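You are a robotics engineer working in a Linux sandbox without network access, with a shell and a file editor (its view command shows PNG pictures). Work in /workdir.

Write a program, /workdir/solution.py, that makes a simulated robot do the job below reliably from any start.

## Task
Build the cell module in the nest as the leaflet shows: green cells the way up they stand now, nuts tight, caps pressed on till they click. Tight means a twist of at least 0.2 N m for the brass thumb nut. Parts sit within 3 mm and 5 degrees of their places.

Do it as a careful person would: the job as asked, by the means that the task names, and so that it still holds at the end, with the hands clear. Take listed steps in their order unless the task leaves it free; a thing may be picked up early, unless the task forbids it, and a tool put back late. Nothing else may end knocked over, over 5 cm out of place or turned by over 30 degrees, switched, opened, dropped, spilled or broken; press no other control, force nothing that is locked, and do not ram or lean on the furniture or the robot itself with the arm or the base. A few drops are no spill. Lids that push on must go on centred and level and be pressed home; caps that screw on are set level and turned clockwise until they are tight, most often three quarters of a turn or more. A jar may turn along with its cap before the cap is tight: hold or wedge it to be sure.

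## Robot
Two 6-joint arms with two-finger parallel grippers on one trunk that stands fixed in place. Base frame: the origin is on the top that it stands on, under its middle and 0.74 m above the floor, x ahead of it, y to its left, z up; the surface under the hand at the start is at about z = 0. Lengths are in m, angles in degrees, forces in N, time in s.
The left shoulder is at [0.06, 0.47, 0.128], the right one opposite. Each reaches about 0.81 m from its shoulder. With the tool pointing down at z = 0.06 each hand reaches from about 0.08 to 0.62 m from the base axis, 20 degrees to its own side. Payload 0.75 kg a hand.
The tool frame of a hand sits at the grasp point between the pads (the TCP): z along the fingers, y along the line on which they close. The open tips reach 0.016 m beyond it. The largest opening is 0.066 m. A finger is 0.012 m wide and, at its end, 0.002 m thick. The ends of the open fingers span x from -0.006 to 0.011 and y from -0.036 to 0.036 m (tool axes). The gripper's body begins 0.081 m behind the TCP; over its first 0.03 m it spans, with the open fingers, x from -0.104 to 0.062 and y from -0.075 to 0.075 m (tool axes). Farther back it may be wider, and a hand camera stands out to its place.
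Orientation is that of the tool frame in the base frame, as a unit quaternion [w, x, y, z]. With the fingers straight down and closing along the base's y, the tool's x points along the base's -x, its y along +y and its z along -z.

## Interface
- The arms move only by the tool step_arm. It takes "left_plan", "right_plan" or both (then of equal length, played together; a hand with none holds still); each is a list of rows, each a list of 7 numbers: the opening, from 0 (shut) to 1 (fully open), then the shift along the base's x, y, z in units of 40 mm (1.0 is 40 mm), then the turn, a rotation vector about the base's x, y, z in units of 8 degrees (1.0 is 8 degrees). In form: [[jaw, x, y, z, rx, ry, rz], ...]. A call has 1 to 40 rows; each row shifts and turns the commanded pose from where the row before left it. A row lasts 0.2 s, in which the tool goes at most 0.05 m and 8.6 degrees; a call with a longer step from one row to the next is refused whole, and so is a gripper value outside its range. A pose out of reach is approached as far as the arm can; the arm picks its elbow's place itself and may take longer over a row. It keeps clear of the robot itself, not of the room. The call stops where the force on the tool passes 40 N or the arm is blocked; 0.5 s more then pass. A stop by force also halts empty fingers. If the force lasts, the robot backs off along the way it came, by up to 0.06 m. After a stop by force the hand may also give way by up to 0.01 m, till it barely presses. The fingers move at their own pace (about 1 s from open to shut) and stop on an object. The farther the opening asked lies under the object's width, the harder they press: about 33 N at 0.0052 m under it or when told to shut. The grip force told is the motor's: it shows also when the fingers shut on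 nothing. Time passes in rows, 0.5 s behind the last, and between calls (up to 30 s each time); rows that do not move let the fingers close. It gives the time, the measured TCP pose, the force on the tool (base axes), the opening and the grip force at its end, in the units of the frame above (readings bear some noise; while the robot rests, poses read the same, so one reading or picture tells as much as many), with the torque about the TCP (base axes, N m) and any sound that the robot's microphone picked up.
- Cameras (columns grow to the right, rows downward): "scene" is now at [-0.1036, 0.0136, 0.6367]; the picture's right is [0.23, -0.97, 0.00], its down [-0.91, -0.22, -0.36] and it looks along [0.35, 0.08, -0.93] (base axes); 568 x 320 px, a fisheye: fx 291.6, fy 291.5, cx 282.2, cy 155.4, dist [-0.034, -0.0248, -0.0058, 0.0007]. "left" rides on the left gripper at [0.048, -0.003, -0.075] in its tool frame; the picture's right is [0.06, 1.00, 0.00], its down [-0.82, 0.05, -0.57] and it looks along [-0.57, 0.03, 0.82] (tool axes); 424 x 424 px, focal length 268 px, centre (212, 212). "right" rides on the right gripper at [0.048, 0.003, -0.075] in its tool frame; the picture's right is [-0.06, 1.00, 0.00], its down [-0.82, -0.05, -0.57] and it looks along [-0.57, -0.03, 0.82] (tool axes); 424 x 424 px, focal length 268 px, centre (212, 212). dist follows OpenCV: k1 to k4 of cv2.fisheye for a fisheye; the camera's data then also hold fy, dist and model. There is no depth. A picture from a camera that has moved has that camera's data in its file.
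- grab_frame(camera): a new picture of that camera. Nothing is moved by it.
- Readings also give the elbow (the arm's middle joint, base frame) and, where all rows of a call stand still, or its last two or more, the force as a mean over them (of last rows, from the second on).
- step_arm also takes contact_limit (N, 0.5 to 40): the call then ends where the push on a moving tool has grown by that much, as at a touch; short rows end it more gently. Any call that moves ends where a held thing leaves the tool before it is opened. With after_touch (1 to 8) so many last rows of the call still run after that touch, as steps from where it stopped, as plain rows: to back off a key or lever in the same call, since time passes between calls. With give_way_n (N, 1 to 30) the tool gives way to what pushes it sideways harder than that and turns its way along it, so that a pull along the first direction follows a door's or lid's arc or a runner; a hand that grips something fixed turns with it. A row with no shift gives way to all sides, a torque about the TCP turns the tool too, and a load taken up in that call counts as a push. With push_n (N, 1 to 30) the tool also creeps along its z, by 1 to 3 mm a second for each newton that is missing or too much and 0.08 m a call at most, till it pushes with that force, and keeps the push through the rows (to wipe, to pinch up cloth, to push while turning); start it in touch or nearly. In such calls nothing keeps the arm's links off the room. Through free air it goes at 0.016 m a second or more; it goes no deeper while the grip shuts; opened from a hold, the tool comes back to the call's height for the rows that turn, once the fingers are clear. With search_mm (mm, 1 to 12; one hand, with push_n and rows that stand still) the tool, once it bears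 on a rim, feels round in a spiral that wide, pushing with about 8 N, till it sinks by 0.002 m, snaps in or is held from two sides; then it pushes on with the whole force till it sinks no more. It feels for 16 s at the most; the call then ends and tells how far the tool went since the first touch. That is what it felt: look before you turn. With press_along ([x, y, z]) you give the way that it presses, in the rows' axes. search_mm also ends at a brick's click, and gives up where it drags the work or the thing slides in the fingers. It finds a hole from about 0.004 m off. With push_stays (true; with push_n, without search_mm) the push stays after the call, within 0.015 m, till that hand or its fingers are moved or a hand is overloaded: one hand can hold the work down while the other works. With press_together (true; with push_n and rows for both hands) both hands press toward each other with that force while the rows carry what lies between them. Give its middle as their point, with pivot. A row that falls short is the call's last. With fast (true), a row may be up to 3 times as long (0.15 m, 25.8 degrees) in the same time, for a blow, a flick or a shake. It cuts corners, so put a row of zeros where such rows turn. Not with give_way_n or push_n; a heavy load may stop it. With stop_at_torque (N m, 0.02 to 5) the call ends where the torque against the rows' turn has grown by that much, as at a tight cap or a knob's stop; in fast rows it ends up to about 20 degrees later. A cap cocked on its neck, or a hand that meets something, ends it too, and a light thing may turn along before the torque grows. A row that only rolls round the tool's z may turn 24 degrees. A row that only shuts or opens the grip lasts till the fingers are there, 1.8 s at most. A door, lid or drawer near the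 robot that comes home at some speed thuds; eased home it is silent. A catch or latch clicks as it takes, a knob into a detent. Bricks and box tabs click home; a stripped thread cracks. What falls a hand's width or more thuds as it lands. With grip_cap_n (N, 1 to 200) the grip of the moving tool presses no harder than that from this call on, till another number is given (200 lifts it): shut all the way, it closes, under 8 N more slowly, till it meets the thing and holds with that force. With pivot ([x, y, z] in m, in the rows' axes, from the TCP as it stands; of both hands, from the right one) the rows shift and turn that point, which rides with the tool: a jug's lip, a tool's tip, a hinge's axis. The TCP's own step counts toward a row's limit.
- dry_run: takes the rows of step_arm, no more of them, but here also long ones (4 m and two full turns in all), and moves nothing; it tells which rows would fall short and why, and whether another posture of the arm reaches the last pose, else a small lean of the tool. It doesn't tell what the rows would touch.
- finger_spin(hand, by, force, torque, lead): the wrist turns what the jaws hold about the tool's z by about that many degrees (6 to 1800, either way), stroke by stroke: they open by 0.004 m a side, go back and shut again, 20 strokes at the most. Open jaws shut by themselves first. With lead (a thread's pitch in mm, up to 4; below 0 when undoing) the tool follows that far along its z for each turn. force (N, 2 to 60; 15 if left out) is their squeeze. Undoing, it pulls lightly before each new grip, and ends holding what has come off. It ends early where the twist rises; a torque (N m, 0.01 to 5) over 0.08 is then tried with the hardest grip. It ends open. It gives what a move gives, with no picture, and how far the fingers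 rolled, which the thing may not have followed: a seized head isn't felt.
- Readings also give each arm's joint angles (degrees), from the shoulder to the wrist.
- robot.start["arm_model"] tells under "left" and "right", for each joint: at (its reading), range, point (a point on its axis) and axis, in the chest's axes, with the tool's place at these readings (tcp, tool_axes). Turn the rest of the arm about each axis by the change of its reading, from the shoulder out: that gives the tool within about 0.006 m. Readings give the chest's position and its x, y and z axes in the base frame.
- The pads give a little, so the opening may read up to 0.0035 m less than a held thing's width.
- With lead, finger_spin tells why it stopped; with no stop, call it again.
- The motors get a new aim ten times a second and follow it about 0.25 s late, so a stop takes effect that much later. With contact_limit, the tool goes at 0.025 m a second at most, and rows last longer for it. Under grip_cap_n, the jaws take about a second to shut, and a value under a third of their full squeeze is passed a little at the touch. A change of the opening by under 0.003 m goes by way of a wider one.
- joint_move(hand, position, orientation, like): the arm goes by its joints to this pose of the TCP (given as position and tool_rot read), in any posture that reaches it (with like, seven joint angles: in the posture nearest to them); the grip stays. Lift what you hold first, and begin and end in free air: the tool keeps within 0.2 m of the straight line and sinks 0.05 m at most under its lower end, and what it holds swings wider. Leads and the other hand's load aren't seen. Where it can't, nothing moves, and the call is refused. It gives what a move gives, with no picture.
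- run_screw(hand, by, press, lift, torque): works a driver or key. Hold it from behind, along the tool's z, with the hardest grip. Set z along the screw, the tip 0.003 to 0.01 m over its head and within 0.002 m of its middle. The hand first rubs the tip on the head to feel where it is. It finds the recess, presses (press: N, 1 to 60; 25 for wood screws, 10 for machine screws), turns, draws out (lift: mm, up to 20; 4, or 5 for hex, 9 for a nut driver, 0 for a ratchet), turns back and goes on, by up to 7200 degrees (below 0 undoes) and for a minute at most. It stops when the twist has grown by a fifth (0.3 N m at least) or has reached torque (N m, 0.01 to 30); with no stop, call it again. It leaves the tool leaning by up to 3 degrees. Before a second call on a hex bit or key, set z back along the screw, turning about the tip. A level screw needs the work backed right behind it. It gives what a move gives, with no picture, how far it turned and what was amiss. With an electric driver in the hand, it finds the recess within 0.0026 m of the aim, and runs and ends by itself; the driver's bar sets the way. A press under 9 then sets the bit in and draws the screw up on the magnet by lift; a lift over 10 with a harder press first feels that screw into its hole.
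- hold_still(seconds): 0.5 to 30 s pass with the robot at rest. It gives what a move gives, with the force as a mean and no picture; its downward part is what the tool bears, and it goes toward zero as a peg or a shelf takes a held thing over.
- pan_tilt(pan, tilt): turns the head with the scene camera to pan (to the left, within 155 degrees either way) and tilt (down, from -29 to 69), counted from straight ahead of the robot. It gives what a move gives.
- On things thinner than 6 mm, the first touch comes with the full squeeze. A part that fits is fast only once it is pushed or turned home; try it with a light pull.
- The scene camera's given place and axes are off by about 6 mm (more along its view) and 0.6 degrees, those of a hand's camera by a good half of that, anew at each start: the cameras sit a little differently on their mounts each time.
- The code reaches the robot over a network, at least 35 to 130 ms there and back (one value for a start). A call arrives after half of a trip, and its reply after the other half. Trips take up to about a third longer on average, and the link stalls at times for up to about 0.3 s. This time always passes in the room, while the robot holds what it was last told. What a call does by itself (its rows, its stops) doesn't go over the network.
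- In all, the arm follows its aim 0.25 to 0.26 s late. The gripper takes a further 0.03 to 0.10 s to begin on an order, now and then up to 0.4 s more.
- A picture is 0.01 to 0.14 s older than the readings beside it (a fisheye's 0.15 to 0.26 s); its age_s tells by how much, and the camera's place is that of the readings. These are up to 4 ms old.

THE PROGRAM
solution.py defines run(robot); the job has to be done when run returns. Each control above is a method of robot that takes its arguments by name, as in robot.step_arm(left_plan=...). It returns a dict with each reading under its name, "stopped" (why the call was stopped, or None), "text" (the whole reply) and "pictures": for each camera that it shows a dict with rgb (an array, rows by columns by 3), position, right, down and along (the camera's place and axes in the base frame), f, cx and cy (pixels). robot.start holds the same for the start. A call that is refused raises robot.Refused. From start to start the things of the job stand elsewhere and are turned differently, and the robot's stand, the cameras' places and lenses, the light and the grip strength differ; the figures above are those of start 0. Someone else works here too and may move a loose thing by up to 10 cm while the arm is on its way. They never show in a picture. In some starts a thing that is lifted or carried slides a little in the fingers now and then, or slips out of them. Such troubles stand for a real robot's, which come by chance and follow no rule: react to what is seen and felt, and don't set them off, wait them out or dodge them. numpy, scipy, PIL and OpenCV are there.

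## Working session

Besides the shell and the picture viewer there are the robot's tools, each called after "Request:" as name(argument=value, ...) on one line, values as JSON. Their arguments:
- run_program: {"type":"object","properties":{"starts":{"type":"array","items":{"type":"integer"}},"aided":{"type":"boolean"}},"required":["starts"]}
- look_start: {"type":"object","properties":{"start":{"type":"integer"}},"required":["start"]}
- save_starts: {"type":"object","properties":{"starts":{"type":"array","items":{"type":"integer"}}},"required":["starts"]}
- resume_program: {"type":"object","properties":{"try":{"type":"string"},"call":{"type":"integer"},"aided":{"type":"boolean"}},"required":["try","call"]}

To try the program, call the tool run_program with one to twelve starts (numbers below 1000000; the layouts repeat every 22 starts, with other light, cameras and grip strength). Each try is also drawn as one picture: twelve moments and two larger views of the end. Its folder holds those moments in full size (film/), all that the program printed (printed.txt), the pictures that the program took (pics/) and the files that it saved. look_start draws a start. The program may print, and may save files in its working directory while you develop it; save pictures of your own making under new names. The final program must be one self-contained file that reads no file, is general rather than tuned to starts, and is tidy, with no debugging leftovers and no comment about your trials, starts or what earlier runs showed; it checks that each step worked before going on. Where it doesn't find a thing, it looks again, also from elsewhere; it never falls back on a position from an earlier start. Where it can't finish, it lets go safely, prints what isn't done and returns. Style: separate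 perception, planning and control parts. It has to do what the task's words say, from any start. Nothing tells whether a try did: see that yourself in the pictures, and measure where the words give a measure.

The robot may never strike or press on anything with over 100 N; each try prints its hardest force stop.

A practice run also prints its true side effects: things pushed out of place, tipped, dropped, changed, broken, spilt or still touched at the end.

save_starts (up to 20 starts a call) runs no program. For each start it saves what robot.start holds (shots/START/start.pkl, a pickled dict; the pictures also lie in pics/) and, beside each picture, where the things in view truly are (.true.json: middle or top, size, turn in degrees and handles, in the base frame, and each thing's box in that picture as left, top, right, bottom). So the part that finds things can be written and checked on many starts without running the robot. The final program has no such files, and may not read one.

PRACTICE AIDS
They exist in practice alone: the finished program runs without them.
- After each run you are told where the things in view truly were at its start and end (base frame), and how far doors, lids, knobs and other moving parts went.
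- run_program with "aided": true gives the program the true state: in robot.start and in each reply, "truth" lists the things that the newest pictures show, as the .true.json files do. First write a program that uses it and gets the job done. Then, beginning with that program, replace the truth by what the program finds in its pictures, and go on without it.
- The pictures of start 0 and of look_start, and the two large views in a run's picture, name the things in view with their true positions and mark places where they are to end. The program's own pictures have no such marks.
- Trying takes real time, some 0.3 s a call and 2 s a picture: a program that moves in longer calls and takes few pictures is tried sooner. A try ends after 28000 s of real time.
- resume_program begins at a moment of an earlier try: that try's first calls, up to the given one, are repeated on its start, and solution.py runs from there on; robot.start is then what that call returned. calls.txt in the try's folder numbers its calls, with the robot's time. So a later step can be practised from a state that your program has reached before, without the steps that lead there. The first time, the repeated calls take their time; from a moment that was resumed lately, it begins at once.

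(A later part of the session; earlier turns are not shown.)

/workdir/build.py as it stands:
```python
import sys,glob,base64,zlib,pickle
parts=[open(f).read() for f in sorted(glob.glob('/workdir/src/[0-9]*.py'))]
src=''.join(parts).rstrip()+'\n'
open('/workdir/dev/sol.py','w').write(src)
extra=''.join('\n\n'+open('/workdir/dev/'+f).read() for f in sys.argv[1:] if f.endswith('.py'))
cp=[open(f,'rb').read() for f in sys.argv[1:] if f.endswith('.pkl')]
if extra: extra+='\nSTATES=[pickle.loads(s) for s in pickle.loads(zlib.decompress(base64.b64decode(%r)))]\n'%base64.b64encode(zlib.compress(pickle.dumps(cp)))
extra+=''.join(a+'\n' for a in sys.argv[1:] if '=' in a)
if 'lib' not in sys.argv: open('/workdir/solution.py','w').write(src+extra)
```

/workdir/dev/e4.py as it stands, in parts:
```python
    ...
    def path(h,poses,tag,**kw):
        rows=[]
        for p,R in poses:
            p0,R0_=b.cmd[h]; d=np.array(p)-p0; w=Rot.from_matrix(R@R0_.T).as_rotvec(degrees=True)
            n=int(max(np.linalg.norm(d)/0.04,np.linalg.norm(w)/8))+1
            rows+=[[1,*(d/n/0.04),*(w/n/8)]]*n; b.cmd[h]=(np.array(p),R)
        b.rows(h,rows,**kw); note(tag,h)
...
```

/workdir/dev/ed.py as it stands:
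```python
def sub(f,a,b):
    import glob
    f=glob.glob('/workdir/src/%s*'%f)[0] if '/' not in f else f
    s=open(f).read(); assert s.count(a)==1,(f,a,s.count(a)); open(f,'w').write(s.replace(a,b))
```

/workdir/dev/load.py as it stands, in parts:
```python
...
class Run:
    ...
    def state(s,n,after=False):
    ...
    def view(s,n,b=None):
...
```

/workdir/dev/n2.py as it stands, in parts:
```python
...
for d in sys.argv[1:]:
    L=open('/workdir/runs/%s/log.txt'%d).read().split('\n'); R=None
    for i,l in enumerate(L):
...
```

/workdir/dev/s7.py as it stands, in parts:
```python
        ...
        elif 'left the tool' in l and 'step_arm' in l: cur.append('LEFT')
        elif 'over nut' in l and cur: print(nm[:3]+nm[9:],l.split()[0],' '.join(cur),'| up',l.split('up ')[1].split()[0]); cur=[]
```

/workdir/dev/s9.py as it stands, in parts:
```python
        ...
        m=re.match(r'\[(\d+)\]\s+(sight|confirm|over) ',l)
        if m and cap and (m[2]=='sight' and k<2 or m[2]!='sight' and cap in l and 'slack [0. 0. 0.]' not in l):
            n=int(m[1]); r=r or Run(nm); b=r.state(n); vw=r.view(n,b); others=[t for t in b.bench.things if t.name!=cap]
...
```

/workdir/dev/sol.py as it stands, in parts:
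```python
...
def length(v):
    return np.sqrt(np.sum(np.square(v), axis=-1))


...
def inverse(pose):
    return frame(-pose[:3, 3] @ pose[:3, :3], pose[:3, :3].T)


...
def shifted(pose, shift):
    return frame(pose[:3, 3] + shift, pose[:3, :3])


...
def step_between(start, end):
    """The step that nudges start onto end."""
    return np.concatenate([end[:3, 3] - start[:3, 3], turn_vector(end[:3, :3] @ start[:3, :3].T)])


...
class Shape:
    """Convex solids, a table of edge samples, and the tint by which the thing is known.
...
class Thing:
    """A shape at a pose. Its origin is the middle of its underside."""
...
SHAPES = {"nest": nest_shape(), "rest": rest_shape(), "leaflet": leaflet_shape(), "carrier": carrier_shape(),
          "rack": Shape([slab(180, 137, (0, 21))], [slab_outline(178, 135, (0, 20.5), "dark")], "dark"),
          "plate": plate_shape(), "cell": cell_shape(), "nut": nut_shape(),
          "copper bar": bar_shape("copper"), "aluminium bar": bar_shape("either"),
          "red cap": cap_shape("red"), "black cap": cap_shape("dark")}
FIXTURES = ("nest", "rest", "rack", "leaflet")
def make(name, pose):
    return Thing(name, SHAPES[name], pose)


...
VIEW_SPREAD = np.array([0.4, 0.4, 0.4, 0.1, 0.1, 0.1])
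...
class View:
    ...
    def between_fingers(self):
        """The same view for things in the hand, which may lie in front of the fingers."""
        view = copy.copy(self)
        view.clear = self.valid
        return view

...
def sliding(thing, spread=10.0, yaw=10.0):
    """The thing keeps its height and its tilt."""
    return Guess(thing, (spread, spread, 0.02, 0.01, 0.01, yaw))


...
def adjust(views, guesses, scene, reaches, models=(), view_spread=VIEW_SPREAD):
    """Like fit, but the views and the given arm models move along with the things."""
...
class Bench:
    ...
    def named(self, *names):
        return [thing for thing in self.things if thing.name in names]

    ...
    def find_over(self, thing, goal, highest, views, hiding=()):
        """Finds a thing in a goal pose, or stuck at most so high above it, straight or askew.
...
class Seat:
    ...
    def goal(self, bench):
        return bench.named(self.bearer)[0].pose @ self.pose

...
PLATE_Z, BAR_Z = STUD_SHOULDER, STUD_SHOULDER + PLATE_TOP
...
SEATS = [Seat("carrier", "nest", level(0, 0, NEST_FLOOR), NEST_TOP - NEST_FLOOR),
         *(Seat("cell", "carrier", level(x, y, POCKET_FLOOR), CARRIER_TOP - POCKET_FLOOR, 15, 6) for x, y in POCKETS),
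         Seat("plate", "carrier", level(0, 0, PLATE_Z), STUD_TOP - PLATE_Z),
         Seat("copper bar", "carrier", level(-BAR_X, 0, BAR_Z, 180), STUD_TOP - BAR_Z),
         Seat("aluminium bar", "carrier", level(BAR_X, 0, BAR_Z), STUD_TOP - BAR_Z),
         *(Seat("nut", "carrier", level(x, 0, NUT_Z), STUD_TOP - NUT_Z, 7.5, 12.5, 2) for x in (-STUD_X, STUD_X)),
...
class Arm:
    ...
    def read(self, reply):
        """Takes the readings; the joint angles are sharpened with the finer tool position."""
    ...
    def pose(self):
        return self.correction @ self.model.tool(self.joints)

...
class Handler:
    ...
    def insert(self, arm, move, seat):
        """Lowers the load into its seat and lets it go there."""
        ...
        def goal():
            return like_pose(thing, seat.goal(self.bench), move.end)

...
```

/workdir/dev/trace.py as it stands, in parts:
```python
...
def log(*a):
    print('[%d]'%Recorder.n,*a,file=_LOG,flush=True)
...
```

View /workdir/tmp/m.png

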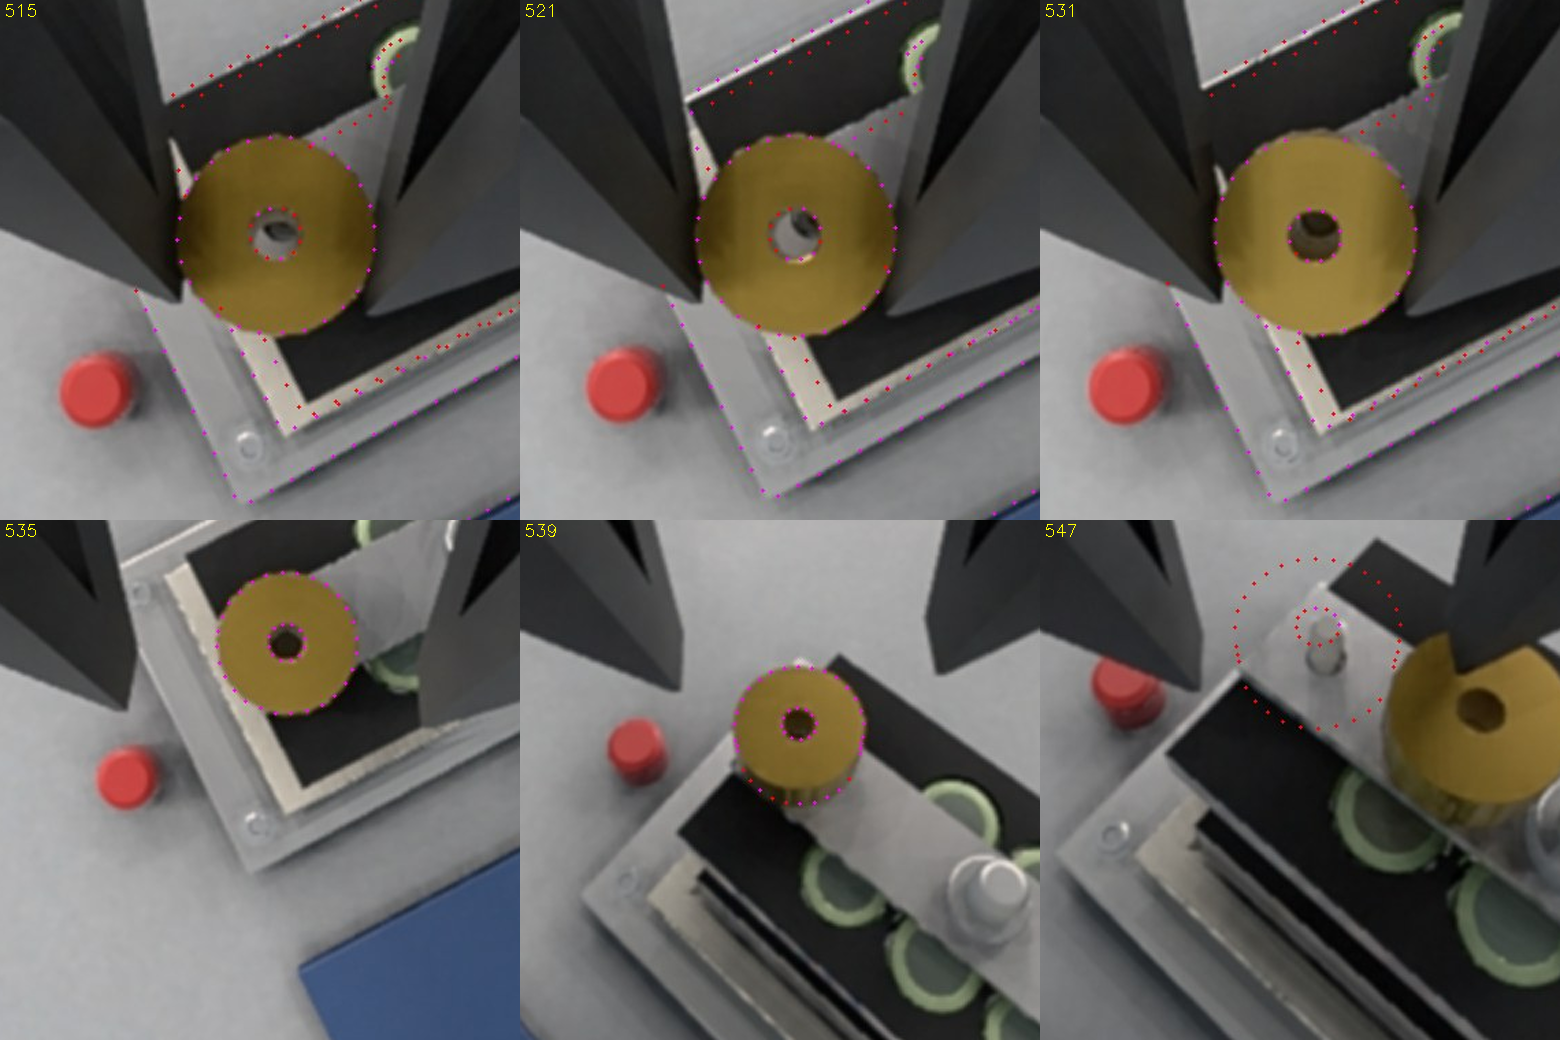

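```bash
cd /workdir/dev && cat > m1.py <<'E'
from load import *
import re,sol,copy
np.set_printoptions(precision=2,suppress=True,linewidth=220)
def lifted(table,z):
    t=table.copy(); t[:,2]+=z; return t
C,Pl=SHAPES['carrier'],SHAPES['plate']
BOTH=Shape(C.solids,[C.edges,lifted(Pl.edges,PLATE_Z)],'dark',[C.details,lifted(Pl.edges,PLATE_Z)])
def fm(self,view,kind):
    top={'carrier':self.module[0],'plate':self.module[13],'both':Thing('carrier',BOTH,self.module[0].pose)}[kind]
    marks=[top]+self.named('nest','rest'); before=top.pose
    guesses=[sliding(m,0.05,0.02) if m.name in FIXTURES else sliding(m,0.5,0.3) for m in marks]
    adjust([view],guesses,self.things,(6,4,3,2,2),view_spread=3*VIEW_SPREAD)
    for part in self.module:
        if part is not top: part.pose=top.pose@inverse(before)@part.pose
for d in sys.argv[1:]:
    L=open('/workdir/runs/%s/log.txt'%d).read().split('\n'); k=[i for i,l in enumerate(L) if 'CHECKPOINT 14' in l][0]
    R=Run(d); pose={}; out={}; seat=14
    for l in L[k:]:
        m=re.match(r'\[\d+\] CHECKPOINT (\d+)',l)
        if m: seat=int(m[1])
        if not('  sight' in l or ('  over' in l and 'slack [0. 0. 0.]' not in l)): continue
        n=int(l[1:l.index(']')]); b=R.state(n-1); v0=R.view(n,b); B=b.bench
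        for kind in ('carrier','plate','both'):
            v=copy.copy(v0); p=pose.setdefault(kind,B.module[0].pose); T=p@inverse(B.module[0].pose)
            for part in B.module: part.pose=T@part.pose
            S=SEATS[seat]; t=make(S.name,shifted(S.goal(B),Z*(5 if '  over' in l else 15))); B.things.append(t)
            fm(B,v,kind); pose[kind]=B.module[0].pose
            if '  over nut' in l or ' cap' in l:
                g=S.goal(B); sc=B.find_over(t,g,S.mouth+3,[v.between_fingers()],[v.fingers])
                if sc>0.3: out.setdefault((kind,seat),[]).append(step_between(g,t.pose)[:3])
            B.things.remove(t)
    for kind in ('carrier','plate','both'):
        print(d[:3]+d[9:],'%-8s'%kind,' | '.join('%s sd %.1f z %.1f'%(np.mean(out[kind,s],0)[:2].round(1),length(np.std(out[kind,s],0)[:2]),out[kind,s][-1][2]) for s in (16,17,18,19) if (kind,s) in out),flush=True)
E
(python m1.py 036_start42 036_start43 036_start80 > ../tmp/a.txt 2>&1 & python m1.py 036_start45 036_start46 > ../tmp/b.txt 2>&1; wait); cat ../tmp/a.txt ../tmp/b.txt
```

```text
Traceback (most recent call last):
  File "/workdir/dev/m1.py", line 29, in <module>
    g=S.goal(B); sc=B.find_over(t,g,S.mouth+3,[v.between_fingers()],[v.fingers])
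                    ~~~~~~~~~~~^^^^^^^^^^^^^^^^^^^^^^^^^^^^^^^^^^^^^^^^^^^^^^^^^
  File "/workdir/dev/sol.py", line 1384, in find_over
    fit(views, [Guess(trial, (1, 1, 4, 1.5, 1.5, 1) if trial in straight else (3, 3, 3, 5, 5, 4), frame(trial.centre))
    ~~~^^^^^^^^^^^^^^^^^^^^^^^^^^^^^^^^^^^^^^^^^^^^^^^^^^^^^^^^^^^^^^^^^^^^^^^^^^^^^^^^^^^^^^^^^^^^^^^^^^^^^^^^^^^^^^^
  File "/workdir/dev/sol.py", line 914, in fit
    for thing, step in zip(things, np.linalg.solve(normal, gradient[..., None])[..., 0]):
                                   ~~~~~~~~~~~~~~~^^^^^^^^^^^^^^^^^^^^^^^^^^^^^
numpy.linalg.LinAlgError: Singular matrix
/workdir/dev/sol.py:494: RuntimeWarning: overflow encountered in multiply
  towards = sight - dot(sight, table[:, ALONG])[:, None] * table[:, ALONG]
/workdir/dev/m1.py:14: RuntimeWarning: overflow encountered in matmul
  if part is not top: part.pose=top.pose@inverse(before)@part.pose
/workdir/dev/m1.py:14: RuntimeWarning: invalid value encountered in matmul
  if part is not top: part.pose=top.pose@inverse(before)@part.pose
numpy/linalg/_linalg.py:2431: RuntimeWarning: invalid value encountered in det
  r = _umath_linalg.det(a, signature=signature)
Traceback (most recent call last):
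  File "/workdir/dev/m1.py", line 29, in <module>
    g=S.goal(B); sc=B.find_over(t,g,S.mouth+3,[v.between_fingers()],[v.fingers])
                    ~~~~~~~~~~~^^^^^^^^^^^^^^^^^^^^^^^^^^^^^^^^^^^^^^^^^^^^^^^^^
  File "/workdir/dev/sol.py", line 1384, in find_over
    fit(views, [Guess(trial, (1, 1, 4, 1.5, 1.5, 1) if trial in straight else (3, 3, 3, 5, 5, 4), frame(trial.centre))
    ~~~^^^^^^^^^^^^^^^^^^^^^^^^^^^^^^^^^^^^^^^^^^^^^^^^^^^^^^^^^^^^^^^^^^^^^^^^^^^^^^^^^^^^^^^^^^^^^^^^^^^^^^^^^^^^^^^
  File "/workdir/dev/sol.py", line 908, in fit
    gradient = np.array([guess.pull() for guess in guesses])
                         ~~~~~~~~~~^^
  File "/workdir/dev/sol.py", line 855, in pull
    return self.weight @ step_between(self.thing.pose, self.pose)
                         ~~~~~~~~~~~~^^^^^^^^^^^^^^^^^^^^^^^^^^^^
  File "/workdir/dev/sol.py", line 101, in step_between
    return np.concatenate([end[:3, 3] - start[:3, 3], turn_vector(end[:3, :3] @ start[:3, :3].T)])
                                                      ~~~~~~~~~~~^^^^^^^^^^^^^^^^^^^^^^^^^^^^^^^
  File "/workdir/dev/sol.py", line 55, in turn_vector
    return unit(sine) * angle if angle < 170 else Rotation.from_matrix(matrix).as_rotvec(degrees=True)
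                                                  ~~~~~~~~~~~~~~~~~~~~^^^^^^^^
  File "scipy/spatial/transform/_rotation.pyx", line 1159, in scipy.spatial.transform._rotation.Rotation.from_matrix
numpy.linalg.LinAlgError: SVD did not converge
```

```bash
cd /workdir/dev && sed -i 's/pose\[kind\]=B.module\[0\].pose$/q=B.module[0].pose; pose[kind]=frame(q[:3,3],turn(turn_vector(q[:3,:3])))/' m1.py && (python m1.py 036_start42 036_start43 036_start80 > ../tmp/a.txt 2>&1 & python m1.py 036_start45 036_start46 > ../tmp/b.txt 2>&1; wait); cat ../tmp/a.txt ../tmp/b.txt | tail -20
```

```text
03642 carrier  [-0.1  0.9] sd 0.7 z 8.1 | [0.6 0.4] sd 1.4 z 3.9 | [1.4 0.7] sd 0.0 z 0.9 | [0.8 0.2] sd 0.0 z 2.2
03642 plate    [-0.2 -0.2] sd 0.5 z 1.3 | [1.  0.1] sd 0.8 z 4.0 | [0.5 0.1] sd 0.0 z 0.5 | [-0.3 -0.2] sd 0.0 z 0.8
03642 both     [-0.2 -0.2] sd 0.6 z 1.4 | [ 1. -0.] sd 0.8 z 4.1 | [0.5 0.1] sd 0.0 z 0.5 | [-0.3 -0.2] sd 0.0 z 0.8
03643 carrier  [ 0.2 -0.6] sd 0.9 z 3.6 | [ 0.6 -0.9] sd 1.0 z 0.4 | [ 1.5 -0.6] sd 0.0 z 2.4 | [1.3 0. ] sd 0.0 z 2.4
03643 plate    [0.3 0.3] sd 0.6 z 1.9 | [ 0.7 -0.5] sd 0.7 z 2.0 | [ 0.5 -0.3] sd 0.0 z 1.6 | [0.2 0.2] sd 0.0 z 1.6
03643 both     [0.3 0.2] sd 0.6 z 2.9 | [ 0.6 -0.4] sd 0.8 z 2.2 | [ 0.5 -0.4] sd 0.0 z 1.6 | [0.2 0.2] sd 0.0 z 1.5
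03680 carrier  [ 0.8 -0.7] sd 1.0 z 3.6 | [ 0.3 -0.1] sd 0.7 z 1.3 | [ 1.2 -0.7] sd 0.0 z 0.8 | [ 0.3 -0.2] sd 0.0 z 2.6
03680 plate    [0.1 0.1] sd 0.6 z 2.3 | [0.5 0.2] sd 0.8 z 0.4 | [ 0.3 -0.1] sd 0.0 z 0.2 | [-0.3  0.6] sd 0.0 z 1.7
03680 both     [ 0.1 -0.1] sd 0.5 z 2.4 | [0.4 0.2] sd 0.7 z 0.3 | [ 0.3 -0.1] sd 0.0 z 0.3 | [-0.3  0.6] sd 0.0 z 1.6
03645 carrier  [ 0.4 -0.3] sd 0.7 z 3.4 | [ 1.  -0.4] sd 0.8 z 2.7 | [0.2 0.4] sd 0.0 z 0.1 | [1.2 0.2] sd 0.0 z 1.9
03645 plate    [ 0.3 -0.8] sd 0.7 z 2.6 | [ 0.5 -0.3] sd 0.6 z 1.2 | [ 0.2 -0.3] sd 0.0 z -0.6 | [0.4 0.9] sd 0.0 z 1.3
03645 both     [ 0.2 -0.8] sd 0.6 z 2.7 | [ 0.4 -0.2] sd 0.5 z 1.0 | [ 0.2 -0.3] sd 0.0 z -0.7 | [0.4 0.9] sd 0.0 z 1.4
03646 carrier  [ 0.2 -1. ] sd 1.0 z 4.1 | [ 0.7 -0.9] sd 1.1 z 4.2 | [ 0.1 -1.2] sd 0.4 z 3.8 | [ 2.2 -0.8] sd 0.0 z 3.5
03646 plate    [-0.8 -0.3] sd 0.7 z 3.5 | [ 0.7 -0.8] sd 1.0 z 4.6 | [-0.   0.1] sd 0.5 z 2.0 | [-1.1 -0.4] sd 0.0 z 2.6
03646 both     [-0.8 -0.4] sd 0.7 z 3.4 | [ 0.3 -0.3] sd 0.6 z 4.6 | [-0.   0.1] sd 0.5 z 2.0 | [-1.  -0.5] sd 0.0 z 2.1
```

```bash
cd /workdir && python - <<'E'
import sys; sys.path.insert(0,'/workdir/dev')
from ed import sub
sub('40','''        """Sharpens the pose of a close view, and that of the carrier in the nest with all it bears."""
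        marks = self.module[:1] + self.named("nest", "rest")
''','''        """Sharpens the pose of a close view, and that of the module by its carrier or, later, its plate."""
        marks = [part for part in self.module if part.name in ("carrier", "plate")][-1:] + self.named("nest", "rest")
''')
sub('40','''        for part in self.module[1:]:
''','''        for part in set(self.module) - set(marks):
''')
E
python build.py trace.py MAXCALLS=1500 && rm -rf bak/src_11 && cp -r src bak/src_11; df -h /workdir | tail -1
```

```text
/dev/vda        252G  2.8G   79G   4% /
```

Request:
run_program(starts=[47,50,52,53,55,56,60,66,70,73])

```text
start 47: the program ran to its end; ended at 1060 s after 659 calls; force stops 0; side effects: none; picture: runs/037_start47/film.png
truly, at the start (base frame, m): black cell carrier middle [0.312, -0.268, 0.042], turned -87.0 degrees; green battery cell middle [0.143, 0.09, 0.033], turned -117.0 degrees; green battery cell middle [0.456, 0.247, 0.033], turned 112.0 degrees; green battery cell middle [0.113, 0.235, 0.033], turned -32.0 degrees; green battery cell middle [0.161, -0.005, 0.033], turned -54.0 degrees; green battery cell middle [0.152, 0.25, 0.033], turned -168.0 degrees; green battery cell middle [0.21, 0.127, 0.033], turned 86.0 degrees; green battery cell middle [0.335, 0.234, 0.038], turned -37.0 degrees; green battery cell middle [0.433, 0.175, 0.033], turned 6.0 degrees; green battery cell middle [0.185, 0.211, 0.033], turned 96.0 degrees; green battery cell middle [0.365, 0.408, 0.033], turned -129.0 degrees; green battery cell middle [0.225, 0.347, 0.033], turned -153.0 degrees; green battery cell middle [0.488, 0.01, 0.033], turned 96.0 degrees; black top plate middle [0.193, -0.173, 0.009], turned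 110.0 degrees; aluminium busbar middle [0.344, 0.095, 0.022], turned 74.0 degrees; copper busbar middle [0.388, -0.1, 0.017], turned 84.0 degrees
truly, at the end (base frame, m): black cell carrier middle [0.275, 0.0, 0.054], turned -90.0 degrees; green battery cell middle [0.287, 0.005, 0.049], turned -106.0 degrees; green battery cell middle [0.287, -0.039, 0.049], turned 81.0 degrees; green battery cell middle [0.263, 0.017, 0.049], turned -15.0 degrees; green battery cell middle [0.287, -0.017, 0.049], turned -60.0 degrees; green battery cell middle [0.263, 0.038, 0.049], turned 171.0 degrees; green battery cell middle [0.288, 0.027, 0.049], turned -86.0 degrees; green battery cell middle [0.263, 0.061, 0.049], turned -118.0 degrees; green battery cell middle [0.262, -0.006, 0.049], turned 94.0 degrees; green battery cell middle [0.288, 0.049, 0.049], turned -175.0 degrees; green battery cell middle [0.287, -0.061, 0.049], turned 163.0 degrees; black top plate middle [0.275, -0.001, 0.08], turned 90.0 degrees; aluminium busbar middle [0.274, -0.049, 0.092], turned -90.0 degrees; copper busbar middle [0.276, 0.048, 0.092], turned 90.0 degrees; brass thumb nut middle [0.275, -0.084, 0.092], turned 110.0 degrees; red terminal cap middle [0.274, -0.036, 0.099], turned -171.0 degrees
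The module is built.

start 50: the program ran to its end; ended at 1118 s after 710 calls; force stops 0; side effects: none; picture: runs/037_start50/film.png
truly, at the start (base frame, m): black cell carrier middle [0.216, -0.25, 0.042], turned 24.0 degrees; green battery cell middle [0.364, 0.425, 0.033], turned 90.0 degrees; green battery cell middle [0.222, 0.184, 0.033], turned 57.0 degrees; green battery cell middle [0.15, 0.247, 0.033], turned -33.0 degrees; green battery cell middle [0.157, -0.064, 0.033], turned -71.0 degrees; green battery cell middle [0.295, 0.139, 0.033], turned 151.0 degrees; green battery cell middle [0.481, 0.148, 0.033], turned -77.0 degrees; green battery cell middle [0.21, 0.038, 0.033], turned 53.0 degrees; green battery cell middle [0.239, 0.374, 0.033], turned 19.0 degrees; green battery cell middle [0.265, 0.426, 0.033], turned -141.0 degrees; green battery cell middle [0.223, 0.322, 0.033], turned -60.0 degrees; green battery cell middle [0.425, 0.158, 0.033], turned -172.0 degrees; green battery cell middle [0.477, -0.08, 0.033], turned 136.0 degrees; black top plate middle [0.414, -0.302, 0.009], turned -115.0 degrees; aluminium busbar middle [0.388, -0.199, 0.016], turned -34.0 degrees; copper busbar middle [0.481, 0.299, 0.011], turned 45.0 degrees
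truly, at the end (base frame, m): black cell carrier middle [0.275, -0.001, 0.054], turned 90.0 degrees; green battery cell middle [0.287, 0.005, 0.049], turned 38.0 degrees; green battery cell middle [0.263, -0.006, 0.049], turned -51.0 degrees; green battery cell middle [0.287, -0.017, 0.049], turned -88.0 degrees; green battery cell middle [0.262, -0.028, 0.049], turned 133.0 degrees; green battery cell middle [0.263, -0.05, 0.049], turned -120.0 degrees; green battery cell middle [0.287, -0.039, 0.049], turned 48.0 degrees; green battery cell middle [0.287, -0.061, 0.049], turned 173.0 degrees; black top plate middle [0.275, -0.001, 0.08], turned -90.0 degrees; aluminium busbar middle [0.275, -0.05, 0.092], turned -90.0 degrees; copper busbar middle [0.276, 0.049, 0.092], turned 90.0 degrees; brass thumb nut middle [0.276, 0.083, 0.092], turned 1.0 degrees; red terminal cap middle [0.275, -0.037, 0.099], turned -169.0 degrees; brass thumb nut middle [0.275, -0.085, 0.092], turned 57.0 degrees; black terminal cap middle [0.276, 0.036, 0.099], turned -178.0 degrees; supply tray middle [0.335, 0.255, 0.011], turned -90.0 degrees
The module is built.

start 52: the program crashed; ended at 846 s after 565 calls; force stops 0; side effects: cm nut plus is still touched; picture: runs/037_start52/film.png
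truly, at the start (base frame, m): black cell carrier middle [0.155, -0.309, 0.042], turned 160.0 degrees; green battery cell middle [0.453, 0.195, 0.033], turned -46.0 degrees; green battery cell middle [0.187, 0.146, 0.033], turned -180.0 degrees; green battery cell middle [0.499, 0.288, 0.033], turned -142.0 degrees; green battery cell middle [0.269, 0.146, 0.033], turned -158.0 degrees; green battery cell middle [0.118, 0.238, 0.033], turned -127.0 degrees; green battery cell middle [0.19, 0.233, 0.033], turned -43.0 degrees; green battery cell middle [0.182, -0.012, 0.033], turned 14.0 degrees; green battery cell middle [0.211, 0.387, 0.033], turned 166.0 degrees; green battery cell middle [0.199, 0.278, 0.033], turned 32.0 degrees; green battery cell middle [0.454, 0.155, 0.033], turned -99.0 degrees; green battery cell middle [0.333, 0.407, 0.033], turned -3.0 degrees; green battery cell middle [0.188, 0.336, 0.033], turned -31.0 degrees; black top plate middle [0.388, -0.364, 0.009], turned -92.0 degrees; aluminium busbar middle [0.283, -0.179, 0.011], turned 115.0 degrees; copper busbar middle [0.41, 0.001, 0.023], turned -174.0 degrees
truly, at the end (base frame, m): black cell carrier middle [0.275, 0.0, 0.054], turned 90.0 degrees; green battery cell middle [0.262, 0.017, 0.049], turned -71.0 degrees; green battery cell middle [0.262, -0.049, 0.049], turned 170.0 degrees; green battery cell middle [0.263, 0.061, 0.049], turned 67.0 degrees; green battery cell middle [0.262, -0.027, 0.049], turned -175.0 degrees; green battery cell middle [0.287, 0.028, 0.049], turned -122.0 degrees; green battery cell middle [0.287, 0.006, 0.049], turned -57.0 degrees; green battery cell middle [0.287, -0.016, 0.049], turned 13.0 degrees; green battery cell middle [0.262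, 0.039, 0.049], turned 145.0 degrees; green battery cell middle [0.263, -0.005, 0.049], turned -140.0 degrees; green battery cell middle [0.287, 0.05, 0.049], turned -52.0 degrees; black top plate middle [0.275, 0.001, 0.08], turned -90.0 degrees; aluminium busbar middle [0.275, -0.048, 0.092], turned -90.0 degrees; copper busbar middle [0.275, 0.049, 0.092], turned 91.0 degrees; brass thumb nut middle [0.277, -0.079, 0.119], turned -15.0 degrees; red terminal cap middle [0.121, 0.033, 0.009], turned 159.0 degrees
The hands could not be taken clear: there is no room to put the nut down.
Not fitted: nut, black cap, red cap. Last trouble: a reckoning failed (<<run_path>.Thing object at 0x7fee808179a0> is not in list).
Traceback (most recent call last):
  File "solution.py", line 2694, in run
    checkpoint(LAST['builder'],'end')
    ~~~~~~~~~~^^^^^^^^^^^^^^^^^^^^^^^
  File "solution.py", line 2574, in checkpoint
    pickle.dump(state(b),open('cp%d.pkl'%Recorder.n,'wb')); log('CHECKPOINT',tag,'cpu %.0f'%(time.process_time()-_T0))
                ~~~~~^^^
  File "solution.py", line 2572, in state
    arms=[dict(errors=a.model.errors,mount=a.model.mount,command=a.command,jaw=a.jaw,correction=a.correction,joints=a.joints,opening=a.opening,known=a.trust,load=a.load and (th.index(a.load.thing),a.load.in_hand,a.load.opening)) for a in b.rig.arms])
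                                                                                                                                                                              ~~~~~~~~^^^^^^^^^^^^^^
ValueError: <<run_path>.Thing object at 0x7fee808179a0> is not in list

start 53: the program ran to its end; ended at 1183 s after 720 calls; force stops 0; side effects: none; picture: runs/037_start53/film.png
truly, at the start (base frame, m): black cell carrier middle [0.218, -0.28, 0.042], turned -81.0 degrees; green battery cell middle [0.132, 0.276, 0.033], turned -153.0 degrees; green battery cell middle [0.283, 0.134, 0.033], turned -161.0 degrees; green battery cell middle [0.157, 0.136, 0.033], turned -174.0 degrees; green battery cell middle [0.492, 0.055, 0.033], turned 145.0 degrees; green battery cell middle [0.231, 0.256, 0.033], turned 108.0 degrees; green battery cell middle [0.565, 0.281, 0.033], turned -159.0 degrees; green battery cell middle [0.496, 0.263, 0.033], turned -110.0 degrees; green battery cell middle [0.173, 0.35, 0.033], turned -72.0 degrees; green battery cell middle [0.217, 0.298, 0.033], turned -7.0 degrees; green battery cell middle [0.549, 0.151, 0.033], turned 52.0 degrees; green battery cell middle [0.213, -0.026, 0.033], turned 29.0 degrees; green battery cell middle [0.209, -0.092, 0.033], turned 51.0 degrees; black top plate middle [0.446, -0.345, 0.009], turned 120.0 degrees; aluminium busbar middle [0.432, -0.178, 0.011], turned 9.0 degrees; copper busbar middle [0.458, 0.122, 0.016], turned 6.0 degrees
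truly, at the end (base frame, m): black cell carrier middle [0.275, 0.0, 0.054], turned -90.0 degrees; green battery cell middle [0.262, -0.006, 0.049], turned -127.0 degrees; green battery cell middle [0.262, -0.05, 0.049], turned -147.0 degrees; green battery cell middle [0.287, -0.061, 0.049], turned 138.0 degrees; green battery cell middle [0.287, 0.005, 0.049], turned -105.0 degrees; green battery cell middle [0.287, 0.027, 0.049], turned -36.0 degrees; green battery cell middle [0.262, -0.028, 0.049], turned 26.0 degrees; green battery cell middle [0.287, -0.039, 0.049], turned 61.0 degrees; green battery cell middle [0.287, -0.017, 0.049], turned 66.0 degrees; black top plate middle [0.274, -0.001, 0.08], turned -90.0 degrees; aluminium busbar middle [0.274, -0.05, 0.092], turned -90.0 degrees; copper busbar middle [0.275, 0.048, 0.092], turned 90.0 degrees; brass thumb nut middle [0.275, -0.084, 0.092], turned 154.0 degrees; red terminal cap middle [0.274, -0.037, 0.099], turned -26.0 degrees; brass thumb nut middle [0.275, 0.084, 0.092], turned 168.0 degrees; black terminal cap middle [0.275, 0.035, 0.099], turned -164.0 degrees
The module is built.

start 55: the program ran to its end; ended at 1060 s after 666 calls; force stops 0; side effects: none; picture: runs/037_start55/film.png
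truly, at the start (base frame, m): black cell carrier middle [0.245, -0.31, 0.042], turned -90.0 degrees; green battery cell middle [0.12, 0.157, 0.033], turned 19.0 degrees; green battery cell middle [0.139, -0.035, 0.033], turned -111.0 degrees; green battery cell middle [0.332, 0.392, 0.033], turned -179.0 degrees; green battery cell middle [0.392, 0.113, 0.033], turned 1.0 degrees; green battery cell middle [0.112, 0.207, 0.033], turned 168.0 degrees; green battery cell middle [0.327, 0.334, 0.033], turned 154.0 degrees; green battery cell middle [0.225, 0.404, 0.033], turned 116.0 degrees; green battery cell middle [0.104, 0.288, 0.033], turned -158.0 degrees; green battery cell middle [0.237, 0.089, 0.033], turned -19.0 degrees; green battery cell middle [0.465, 0.12, 0.033], turned -55.0 degrees; green battery cell middle [0.032, 0.087, 0.033], turned 139.0 degrees; green battery cell middle [0.387, 0.184, 0.033], turned 71.0 degrees; black top plate middle [0.39, -0.407, 0.009], turned -57.0 degrees; aluminium busbar middle [0.292, 0.012, 0.011], turned 90.0 degrees; copper busbar middle [0.161, 0.058, 0.02], turned 27.0 degrees
truly, at the end (base frame, m): black cell carrier middle [0.225, -0.05, 0.054], turned -90.0 degrees; green battery cell middle [0.213, 0.011, 0.049], turned -66.0 degrees; green battery cell middle [0.238, -0.001, 0.049], turned -114.0 degrees; green battery cell middle [0.212, -0.034, 0.049], turned -48.0 degrees; green battery cell middle [0.212, -0.012, 0.049], turned 151.0 degrees; green battery cell middle [0.213, -0.056, 0.049], turned 94.0 degrees; green battery cell middle [0.238, -0.023, 0.049], turned 136.0 degrees; black top plate middle [0.225, -0.05, 0.08], turned 90.0 degrees; aluminium busbar middle [0.224, -0.098, 0.092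], turned -90.0 degrees; copper busbar middle [0.225, -0.001, 0.092], turned 90.0 degrees; brass thumb nut middle [0.225, -0.134, 0.092], turned 91.0 degrees; red terminal cap middle [0.224, -0.085, 0.099], turned -34.0 degrees; brass thumb nut middle [0.226, 0.034, 0.092], turned 65.0 degrees; black terminal cap middle [0.225, -0.014, 0.099], turned -130.0 degrees; supply tray middle [0.285, 0.205, 0.011], turned -90.0 degrees; clipboard middle [0.535, 0.44, 0.009], turned -87.0 degrees
The module is built.

start 56: the program ran to its end; ended at 1074 s after 685 calls; force stops 0; side effects: none; picture: runs/037_start56/film.png
truly, at the start (base frame, m): black cell carrier middle [0.156, -0.241, 0.042], turned 179.0 degrees; green battery cell middle [0.102, 0.292, 0.033], turned 56.0 degrees; green battery cell middle [0.121, 0.146, 0.033], turned 141.0 degrees; green battery cell middle [0.529, 0.154, 0.033], turned 79.0 degrees; green battery cell middle [0.516, 0.08, 0.033], turned -17.0 degrees; green battery cell middle [0.514, 0.268, 0.033], turned 137.0 degrees; green battery cell middle [0.348, 0.364, 0.033], turned 35.0 degrees; green battery cell middle [0.39, 0.397, 0.033], turned 155.0 degrees; green battery cell middle [0.154, 0.068, 0.033], turned -6.0 degrees; green battery cell middle [0.531, 0.225, 0.033], turned 72.0 degrees; green battery cell middle [0.294, 0.301, 0.038], turned -99.0 degrees; green battery cell middle [0.503, 0.025, 0.033], turned -34.0 degrees; green battery cell middle [0.17, 0.393, 0.033], turned 123.0 degrees; black top plate middle [0.349, -0.266, 0.009], turned -77.0 degrees; aluminium busbar middle [0.428, 0.051, 0.025], turned 113.0 degrees; copper busbar middle [0.328, -0.159, 0.017], turned 176.0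 degrees
truly, at the end (base frame, m): black cell carrier middle [0.275, 0.0, 0.054], turned -90.0 degrees; green battery cell middle [0.287, 0.006, 0.049], turned 57.0 degrees; green battery cell middle [0.288, 0.05, 0.049], turned 169.0 degrees; green battery cell middle [0.287, -0.061, 0.049], turned 34.0 degrees; green battery cell middle [0.263, -0.005, 0.049], turned -37.0 degrees; green battery cell middle [0.288, -0.039, 0.049], turned 92.0 degrees; green battery cell middle [0.263, 0.061, 0.049], turned -102.0 degrees; green battery cell middle [0.263, 0.038, 0.049], turned 80.0 degrees; green battery cell middle [0.287, 0.028, 0.049], turned -6.0 degrees; green battery cell middle [0.287, -0.016, 0.049], turned 25.0 degrees; green battery cell middle [0.262, 0.017, 0.049], turned -175.0 degrees; green battery cell middle [0.263, -0.027, 0.049], turned -49.0 degrees; green battery cell middle [0.263, -0.049, 0.049], turned -41.0 degrees; black top plate middle [0.275, 0.0, 0.08], turned -90.0 degrees; aluminium busbar middle [0.275, -0.048, 0.092], turned -90.0 degrees; copper busbar middle [0.276, 0.049, 0.092], turned 91.0 degrees
The module is built.

start 60: the program ran to its end; ended at 1192 s after 776 calls; force stops 0; side effects: none; picture: runs/037_start60/film.png
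truly, at the start (base frame, m): black cell carrier middle [0.306, -0.18, 0.042], turned -85.0 degrees; green battery cell middle [0.451, 0.295, 0.033], turned 55.0 degrees; green battery cell middle [0.214, 0.256, 0.033], turned 8.0 degrees; green battery cell middle [0.127, 0.341, 0.033], turned -84.0 degrees; green battery cell middle [0.205, 0.126, 0.033], turned -140.0 degrees; green battery cell middle [0.139, 0.208, 0.033], turned -26.0 degrees; green battery cell middle [0.489, 0.367, 0.033], turned 56.0 degrees; green battery cell middle [0.225, 0.533, 0.033], turned -72.0 degrees; green battery cell middle [0.252, 0.471, 0.033], turned -13.0 degrees; green battery cell middle [0.491, 0.104, 0.033], turned -65.0 degrees; green battery cell middle [0.503, 0.222, 0.033], turned -50.0 degrees; green battery cell middle [0.31, 0.243, 0.033], turned -157.0 degrees; green battery cell middle [0.194, 0.369, 0.033], turned -86.0 degrees; black top plate middle [0.39, -0.16, 0.009], turned -90.0 degrees; aluminium busbar middle [0.283, 0.059, 0.023], turned -82.0 degrees; copper busbar middle [0.467, -0.001, 0.014], turned 108.0 degrees
truly, at the end (base frame, m): black cell carrier middle [0.275, 0.1, 0.054], turned 90.0 degrees; green battery cell middle [0.263, 0.117, 0.049], turned 3.0 degrees; green battery cell middle [0.287, 0.039, 0.049], turned -38.0 degrees; green battery cell middle [0.287, 0.084, 0.049], turned -141.0 degrees; green battery cell middle [0.287, 0.128, 0.049], turned -16.0 degrees; green battery cell middle [0.287, 0.062, 0.049], turned 11.0 degrees; green battery cell middle [0.288, 0.15, 0.049], turned -141.0 degrees; green battery cell middle [0.287, 0.106, 0.049], turned -70.0 degrees; green battery cell middle [0.262, 0.051, 0.049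], turned -66.0 degrees; green battery cell middle [0.263, 0.073, 0.049], turned -91.0 degrees; green battery cell middle [0.263, 0.095, 0.049], turned -175.0 degrees; black top plate middle [0.275, 0.1, 0.08], turned -90.0 degrees; aluminium busbar middle [0.274, 0.051, 0.092], turned -90.0 degrees; copper busbar middle [0.275, 0.148, 0.092], turned 89.0 degrees; brass thumb nut middle [0.276, 0.184, 0.092], turned 45.0 degrees; red terminal cap middle [0.274, 0.064, 0.099], turned 117.0 degrees
The module is built.

start 66: the program ran to its end; ended at 1024 s after 673 calls; force stops 0; side effects: none; picture: runs/037_start66/film.png
truly, at the start (base frame, m): black cell carrier middle [0.093, -0.21, 0.042], turned 77.0 degrees; green battery cell middle [0.562, 0.168, 0.033], turned 51.0 degrees; green battery cell middle [0.473, 0.251, 0.033], turned 120.0 degrees; green battery cell middle [0.124, 0.194, 0.033], turned 103.0 degrees; green battery cell middle [0.46, 0.194, 0.033], turned -31.0 degrees; green battery cell middle [0.254, 0.252, 0.033], turned 150.0 degrees; green battery cell middle [0.294, 0.361, 0.033], turned 69.0 degrees; green battery cell middle [0.506, 0.172, 0.033], turned 167.0 degrees; green battery cell middle [0.177, 0.201, 0.033], turned -159.0 degrees; green battery cell middle [0.112, 0.243, 0.033], turned -80.0 degrees; green battery cell middle [0.279, 0.412, 0.033], turned 82.0 degrees; green battery cell middle [0.212, -0.04, 0.033], turned 7.0 degrees; green battery cell middle [0.138, 0.095, 0.033], turned 58.0 degrees; black top plate middle [0.398, -0.355, 0.009], turned 76.0 degrees; aluminium busbar middle [0.341, -0.331, 0.016], turned 6.0 degrees; copper busbar middle [0.387, 0.039, 0.022], turned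 94.0 degrees
truly, at the end (base frame, m): black cell carrier middle [0.275, -0.05, 0.054], turned -90.0 degrees; green battery cell middle [0.287, -0.089, 0.049], turned 3.0 degrees; green battery cell middle [0.287, -0.023, 0.049], turned 94.0 degrees; green battery cell middle [0.262, 0.011, 0.049], turned 11.0 degrees; green battery cell middle [0.263, -0.055, 0.049], turned 117.0 degrees; green battery cell middle [0.263, -0.012, 0.049], turned 39.0 degrees; green battery cell middle [0.263, -0.1, 0.049], turned -129.0 degrees; green battery cell middle [0.262, -0.034, 0.049], turned -83.0 degrees; green battery cell middle [0.287, -0.067, 0.049], turned 38.0 degrees; green battery cell middle [0.287, 0.0, 0.049], turned 20.0 degrees; green battery cell middle [0.287, -0.045, 0.049], turned 57.0 degrees; black top plate middle [0.275, -0.051, 0.08], turned 90.0 degrees; aluminium busbar middle [0.274, -0.1, 0.092], turned -90.0 degrees; copper busbar middle [0.276, -0.002, 0.092], turned 90.0 degrees; brass thumb nut middle [0.275, -0.134, 0.092], turned -122.0 degrees; red terminal cap middle [0.274, -0.087, 0.099], turned 123.0 degrees
The module is built.

start 70: the program crashed; ended at 917 s after 612 calls; force stops 0; side effects: cm nut plus is still touched; picture: runs/037_start70/film.png
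truly, at the start (base frame, m): black cell carrier middle [0.206, -0.23, 0.042], turned 1.0 degrees; green battery cell middle [0.34, 0.413, 0.033], turned 32.0 degrees; green battery cell middle [0.453, 0.209, 0.033], turned 100.0 degrees; green battery cell middle [0.448, 0.289, 0.009], turned -91.0 degrees; green battery cell middle [0.389, 0.405, 0.033], turned 24.0 degrees; green battery cell middle [0.12, 0.196, 0.033], turned -83.0 degrees; green battery cell middle [0.483, 0.132, 0.033], turned 11.0 degrees; green battery cell middle [0.194, 0.258, 0.033], turned 134.0 degrees; green battery cell middle [0.381, 0.111, 0.015], turned 1.0 degrees; green battery cell middle [0.514, 0.307, 0.033], turned -51.0 degrees; green battery cell middle [0.22, 0.436, 0.033], turned 116.0 degrees; green battery cell middle [0.156, -0.049, 0.033], turned -162.0 degrees; green battery cell middle [0.499, 0.222, 0.033], turned -75.0 degrees; black top plate middle [0.439, -0.289, 0.009], turned -77.0 degrees; aluminium busbar middle [0.373, -0.063, 0.017], turned -88.0 degrees; copper busbar middle [0.227, 0.139, 0.02], turned 78.0 degrees
truly, at the end (base frame, m): black cell carrier middle [0.274, 0.0, 0.054], turned 90.0 degrees; green battery cell middle [0.263, -0.006, 0.049], turned -29.0 degrees; green battery cell middle [0.287, 0.028, 0.049], turned 70.0 degrees; green battery cell middle [0.262, 0.017, 0.049], turned -33.0 degrees; green battery cell middle [0.287, 0.05, 0.049], turned -70.0 degrees; green battery cell middle [0.262, 0.061, 0.049], turned 27.0 degrees; green battery cell middle [0.262, -0.049, 0.049], turned -21.0 degrees; green battery cell middle [0.287, 0.006, 0.049], turned -84.0 degrees; green battery cell middle [0.263, 0.039, 0.049],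 turned 46.0 degrees; green battery cell middle [0.287, -0.06, 0.049], turned -120.0 degrees; black top plate middle [0.274, 0.0, 0.08], turned -90.0 degrees; aluminium busbar middle [0.274, -0.048, 0.092], turned -90.0 degrees; copper busbar middle [0.275, 0.049, 0.092], turned 90.0 degrees; brass thumb nut middle [0.274, -0.08, 0.119], turned 151.0 degrees; brass thumb nut middle [0.274, 0.084, 0.092], turned 116.0 degrees; black terminal cap middle [0.469, 0.048, 0.009], turned 99.0 degrees
The hands could not be taken clear: there is no room to put the nut down.
Not fitted: nut, black cap, red cap. Last trouble: a reckoning failed (<<run_path>.Thing object at 0x7f54cdb0c910> is not in list).
Traceback (most recent call last):
  File "solution.py", line 2694, in run
    checkpoint(LAST['builder'],'end')
    ~~~~~~~~~~^^^^^^^^^^^^^^^^^^^^^^^
  File "solution.py", line 2574, in checkpoint
    pickle.dump(state(b),open('cp%d.pkl'%Recorder.n,'wb')); log('CHECKPOINT',tag,'cpu %.0f'%(time.process_time()-_T0))
                ~~~~~^^^
  File "solution.py", line 2572, in state
    arms=[dict(errors=a.model.errors,mount=a.model.mount,command=a.command,jaw=a.jaw,correction=a.correction,joints=a.joints,opening=a.opening,known=a.trust,load=a.load and (th.index(a.load.thing),a.load.in_hand,a.load.opening)) for a in b.rig.arms])
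                                                                                                                                                                              ~~~~~~~~^^^^^^^^^^^^^^
ValueError: <<run_path>.Thing object at 0x7f54cdb0c910> is not in list

start 73: the program ran to its end; ended at 1198 s after 735 calls; force stops 0; side effects: none; picture: runs/037_start73/film.png
truly, at the start (base frame, m): black cell carrier middle [0.137, -0.181, 0.042], turned 103.0 degrees; green battery cell middle [0.498, 0.07, 0.033], turned -91.0 degrees; green battery cell middle [0.483, 0.176, 0.033], turned -89.0 degrees; green battery cell middle [0.207, -0.038, 0.033], turned 150.0 degrees; green battery cell middle [0.394, 0.12, 0.015], turned 7.0 degrees; green battery cell middle [0.172, 0.408, 0.033], turned 30.0 degrees; green battery cell middle [0.327, 0.411, 0.033], turned 108.0 degrees; green battery cell middle [0.277, 0.384, 0.033], turned 141.0 degrees; green battery cell middle [0.304, 0.14, 0.033], turned 42.0 degrees; green battery cell middle [0.538, 0.236, 0.033], turned 127.0 degrees; green battery cell middle [0.224, 0.274, 0.033], turned -151.0 degrees; green battery cell middle [0.451, 0.313, 0.033], turned -36.0 degrees; green battery cell middle [0.132, 0.195, 0.033], turned -127.0 degrees; black top plate middle [0.343, -0.284, 0.009], turned -111.0 degrees; aluminium busbar middle [0.324, -0.223, 0.019], turned 165.0 degrees; copper busbar middle [0.454, 0.035, 0.015], turned -87.0 degrees
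truly, at the end (base frame, m): black cell carrier middle [0.275, 0.0, 0.054], turned 90.0 degrees; green battery cell middle [0.287, 0.028, 0.049], turned -116.0 degrees; green battery cell middle [0.263, 0.061, 0.049], turned -103.0 degrees; green battery cell middle [0.288, 0.05, 0.049], turned 61.0 degrees; green battery cell middle [0.263, 0.039, 0.049], turned 109.0 degrees; green battery cell middle [0.263, -0.005, 0.049], turned 25.0 degrees; black top plate middle [0.275, 0.001, 0.08], turned -90.0 degrees; aluminium busbar middle [0.275, -0.048, 0.092], turned -91.0 degrees; copper busbar middle [0.275, 0.049, 0.092], turned 89.0 degrees; brass thumb nut middle [0.275, -0.084, 0.092], turned -63.0 degrees; red terminal cap middle [0.275, -0.035, 0.099], turned 67.0 degrees; brass thumb nut middle [0.276, 0.084, 0.092], turned 87.0 degrees; black terminal cap middle [0.275, 0.036, 0.099], turned 69.0 degrees; supply tray middle [0.335, 0.255, 0.011], turned -90.0 degrees; clipboard middle [0.585, 0.49, 0.009], turned -87.0 degrees
The module is built.
```

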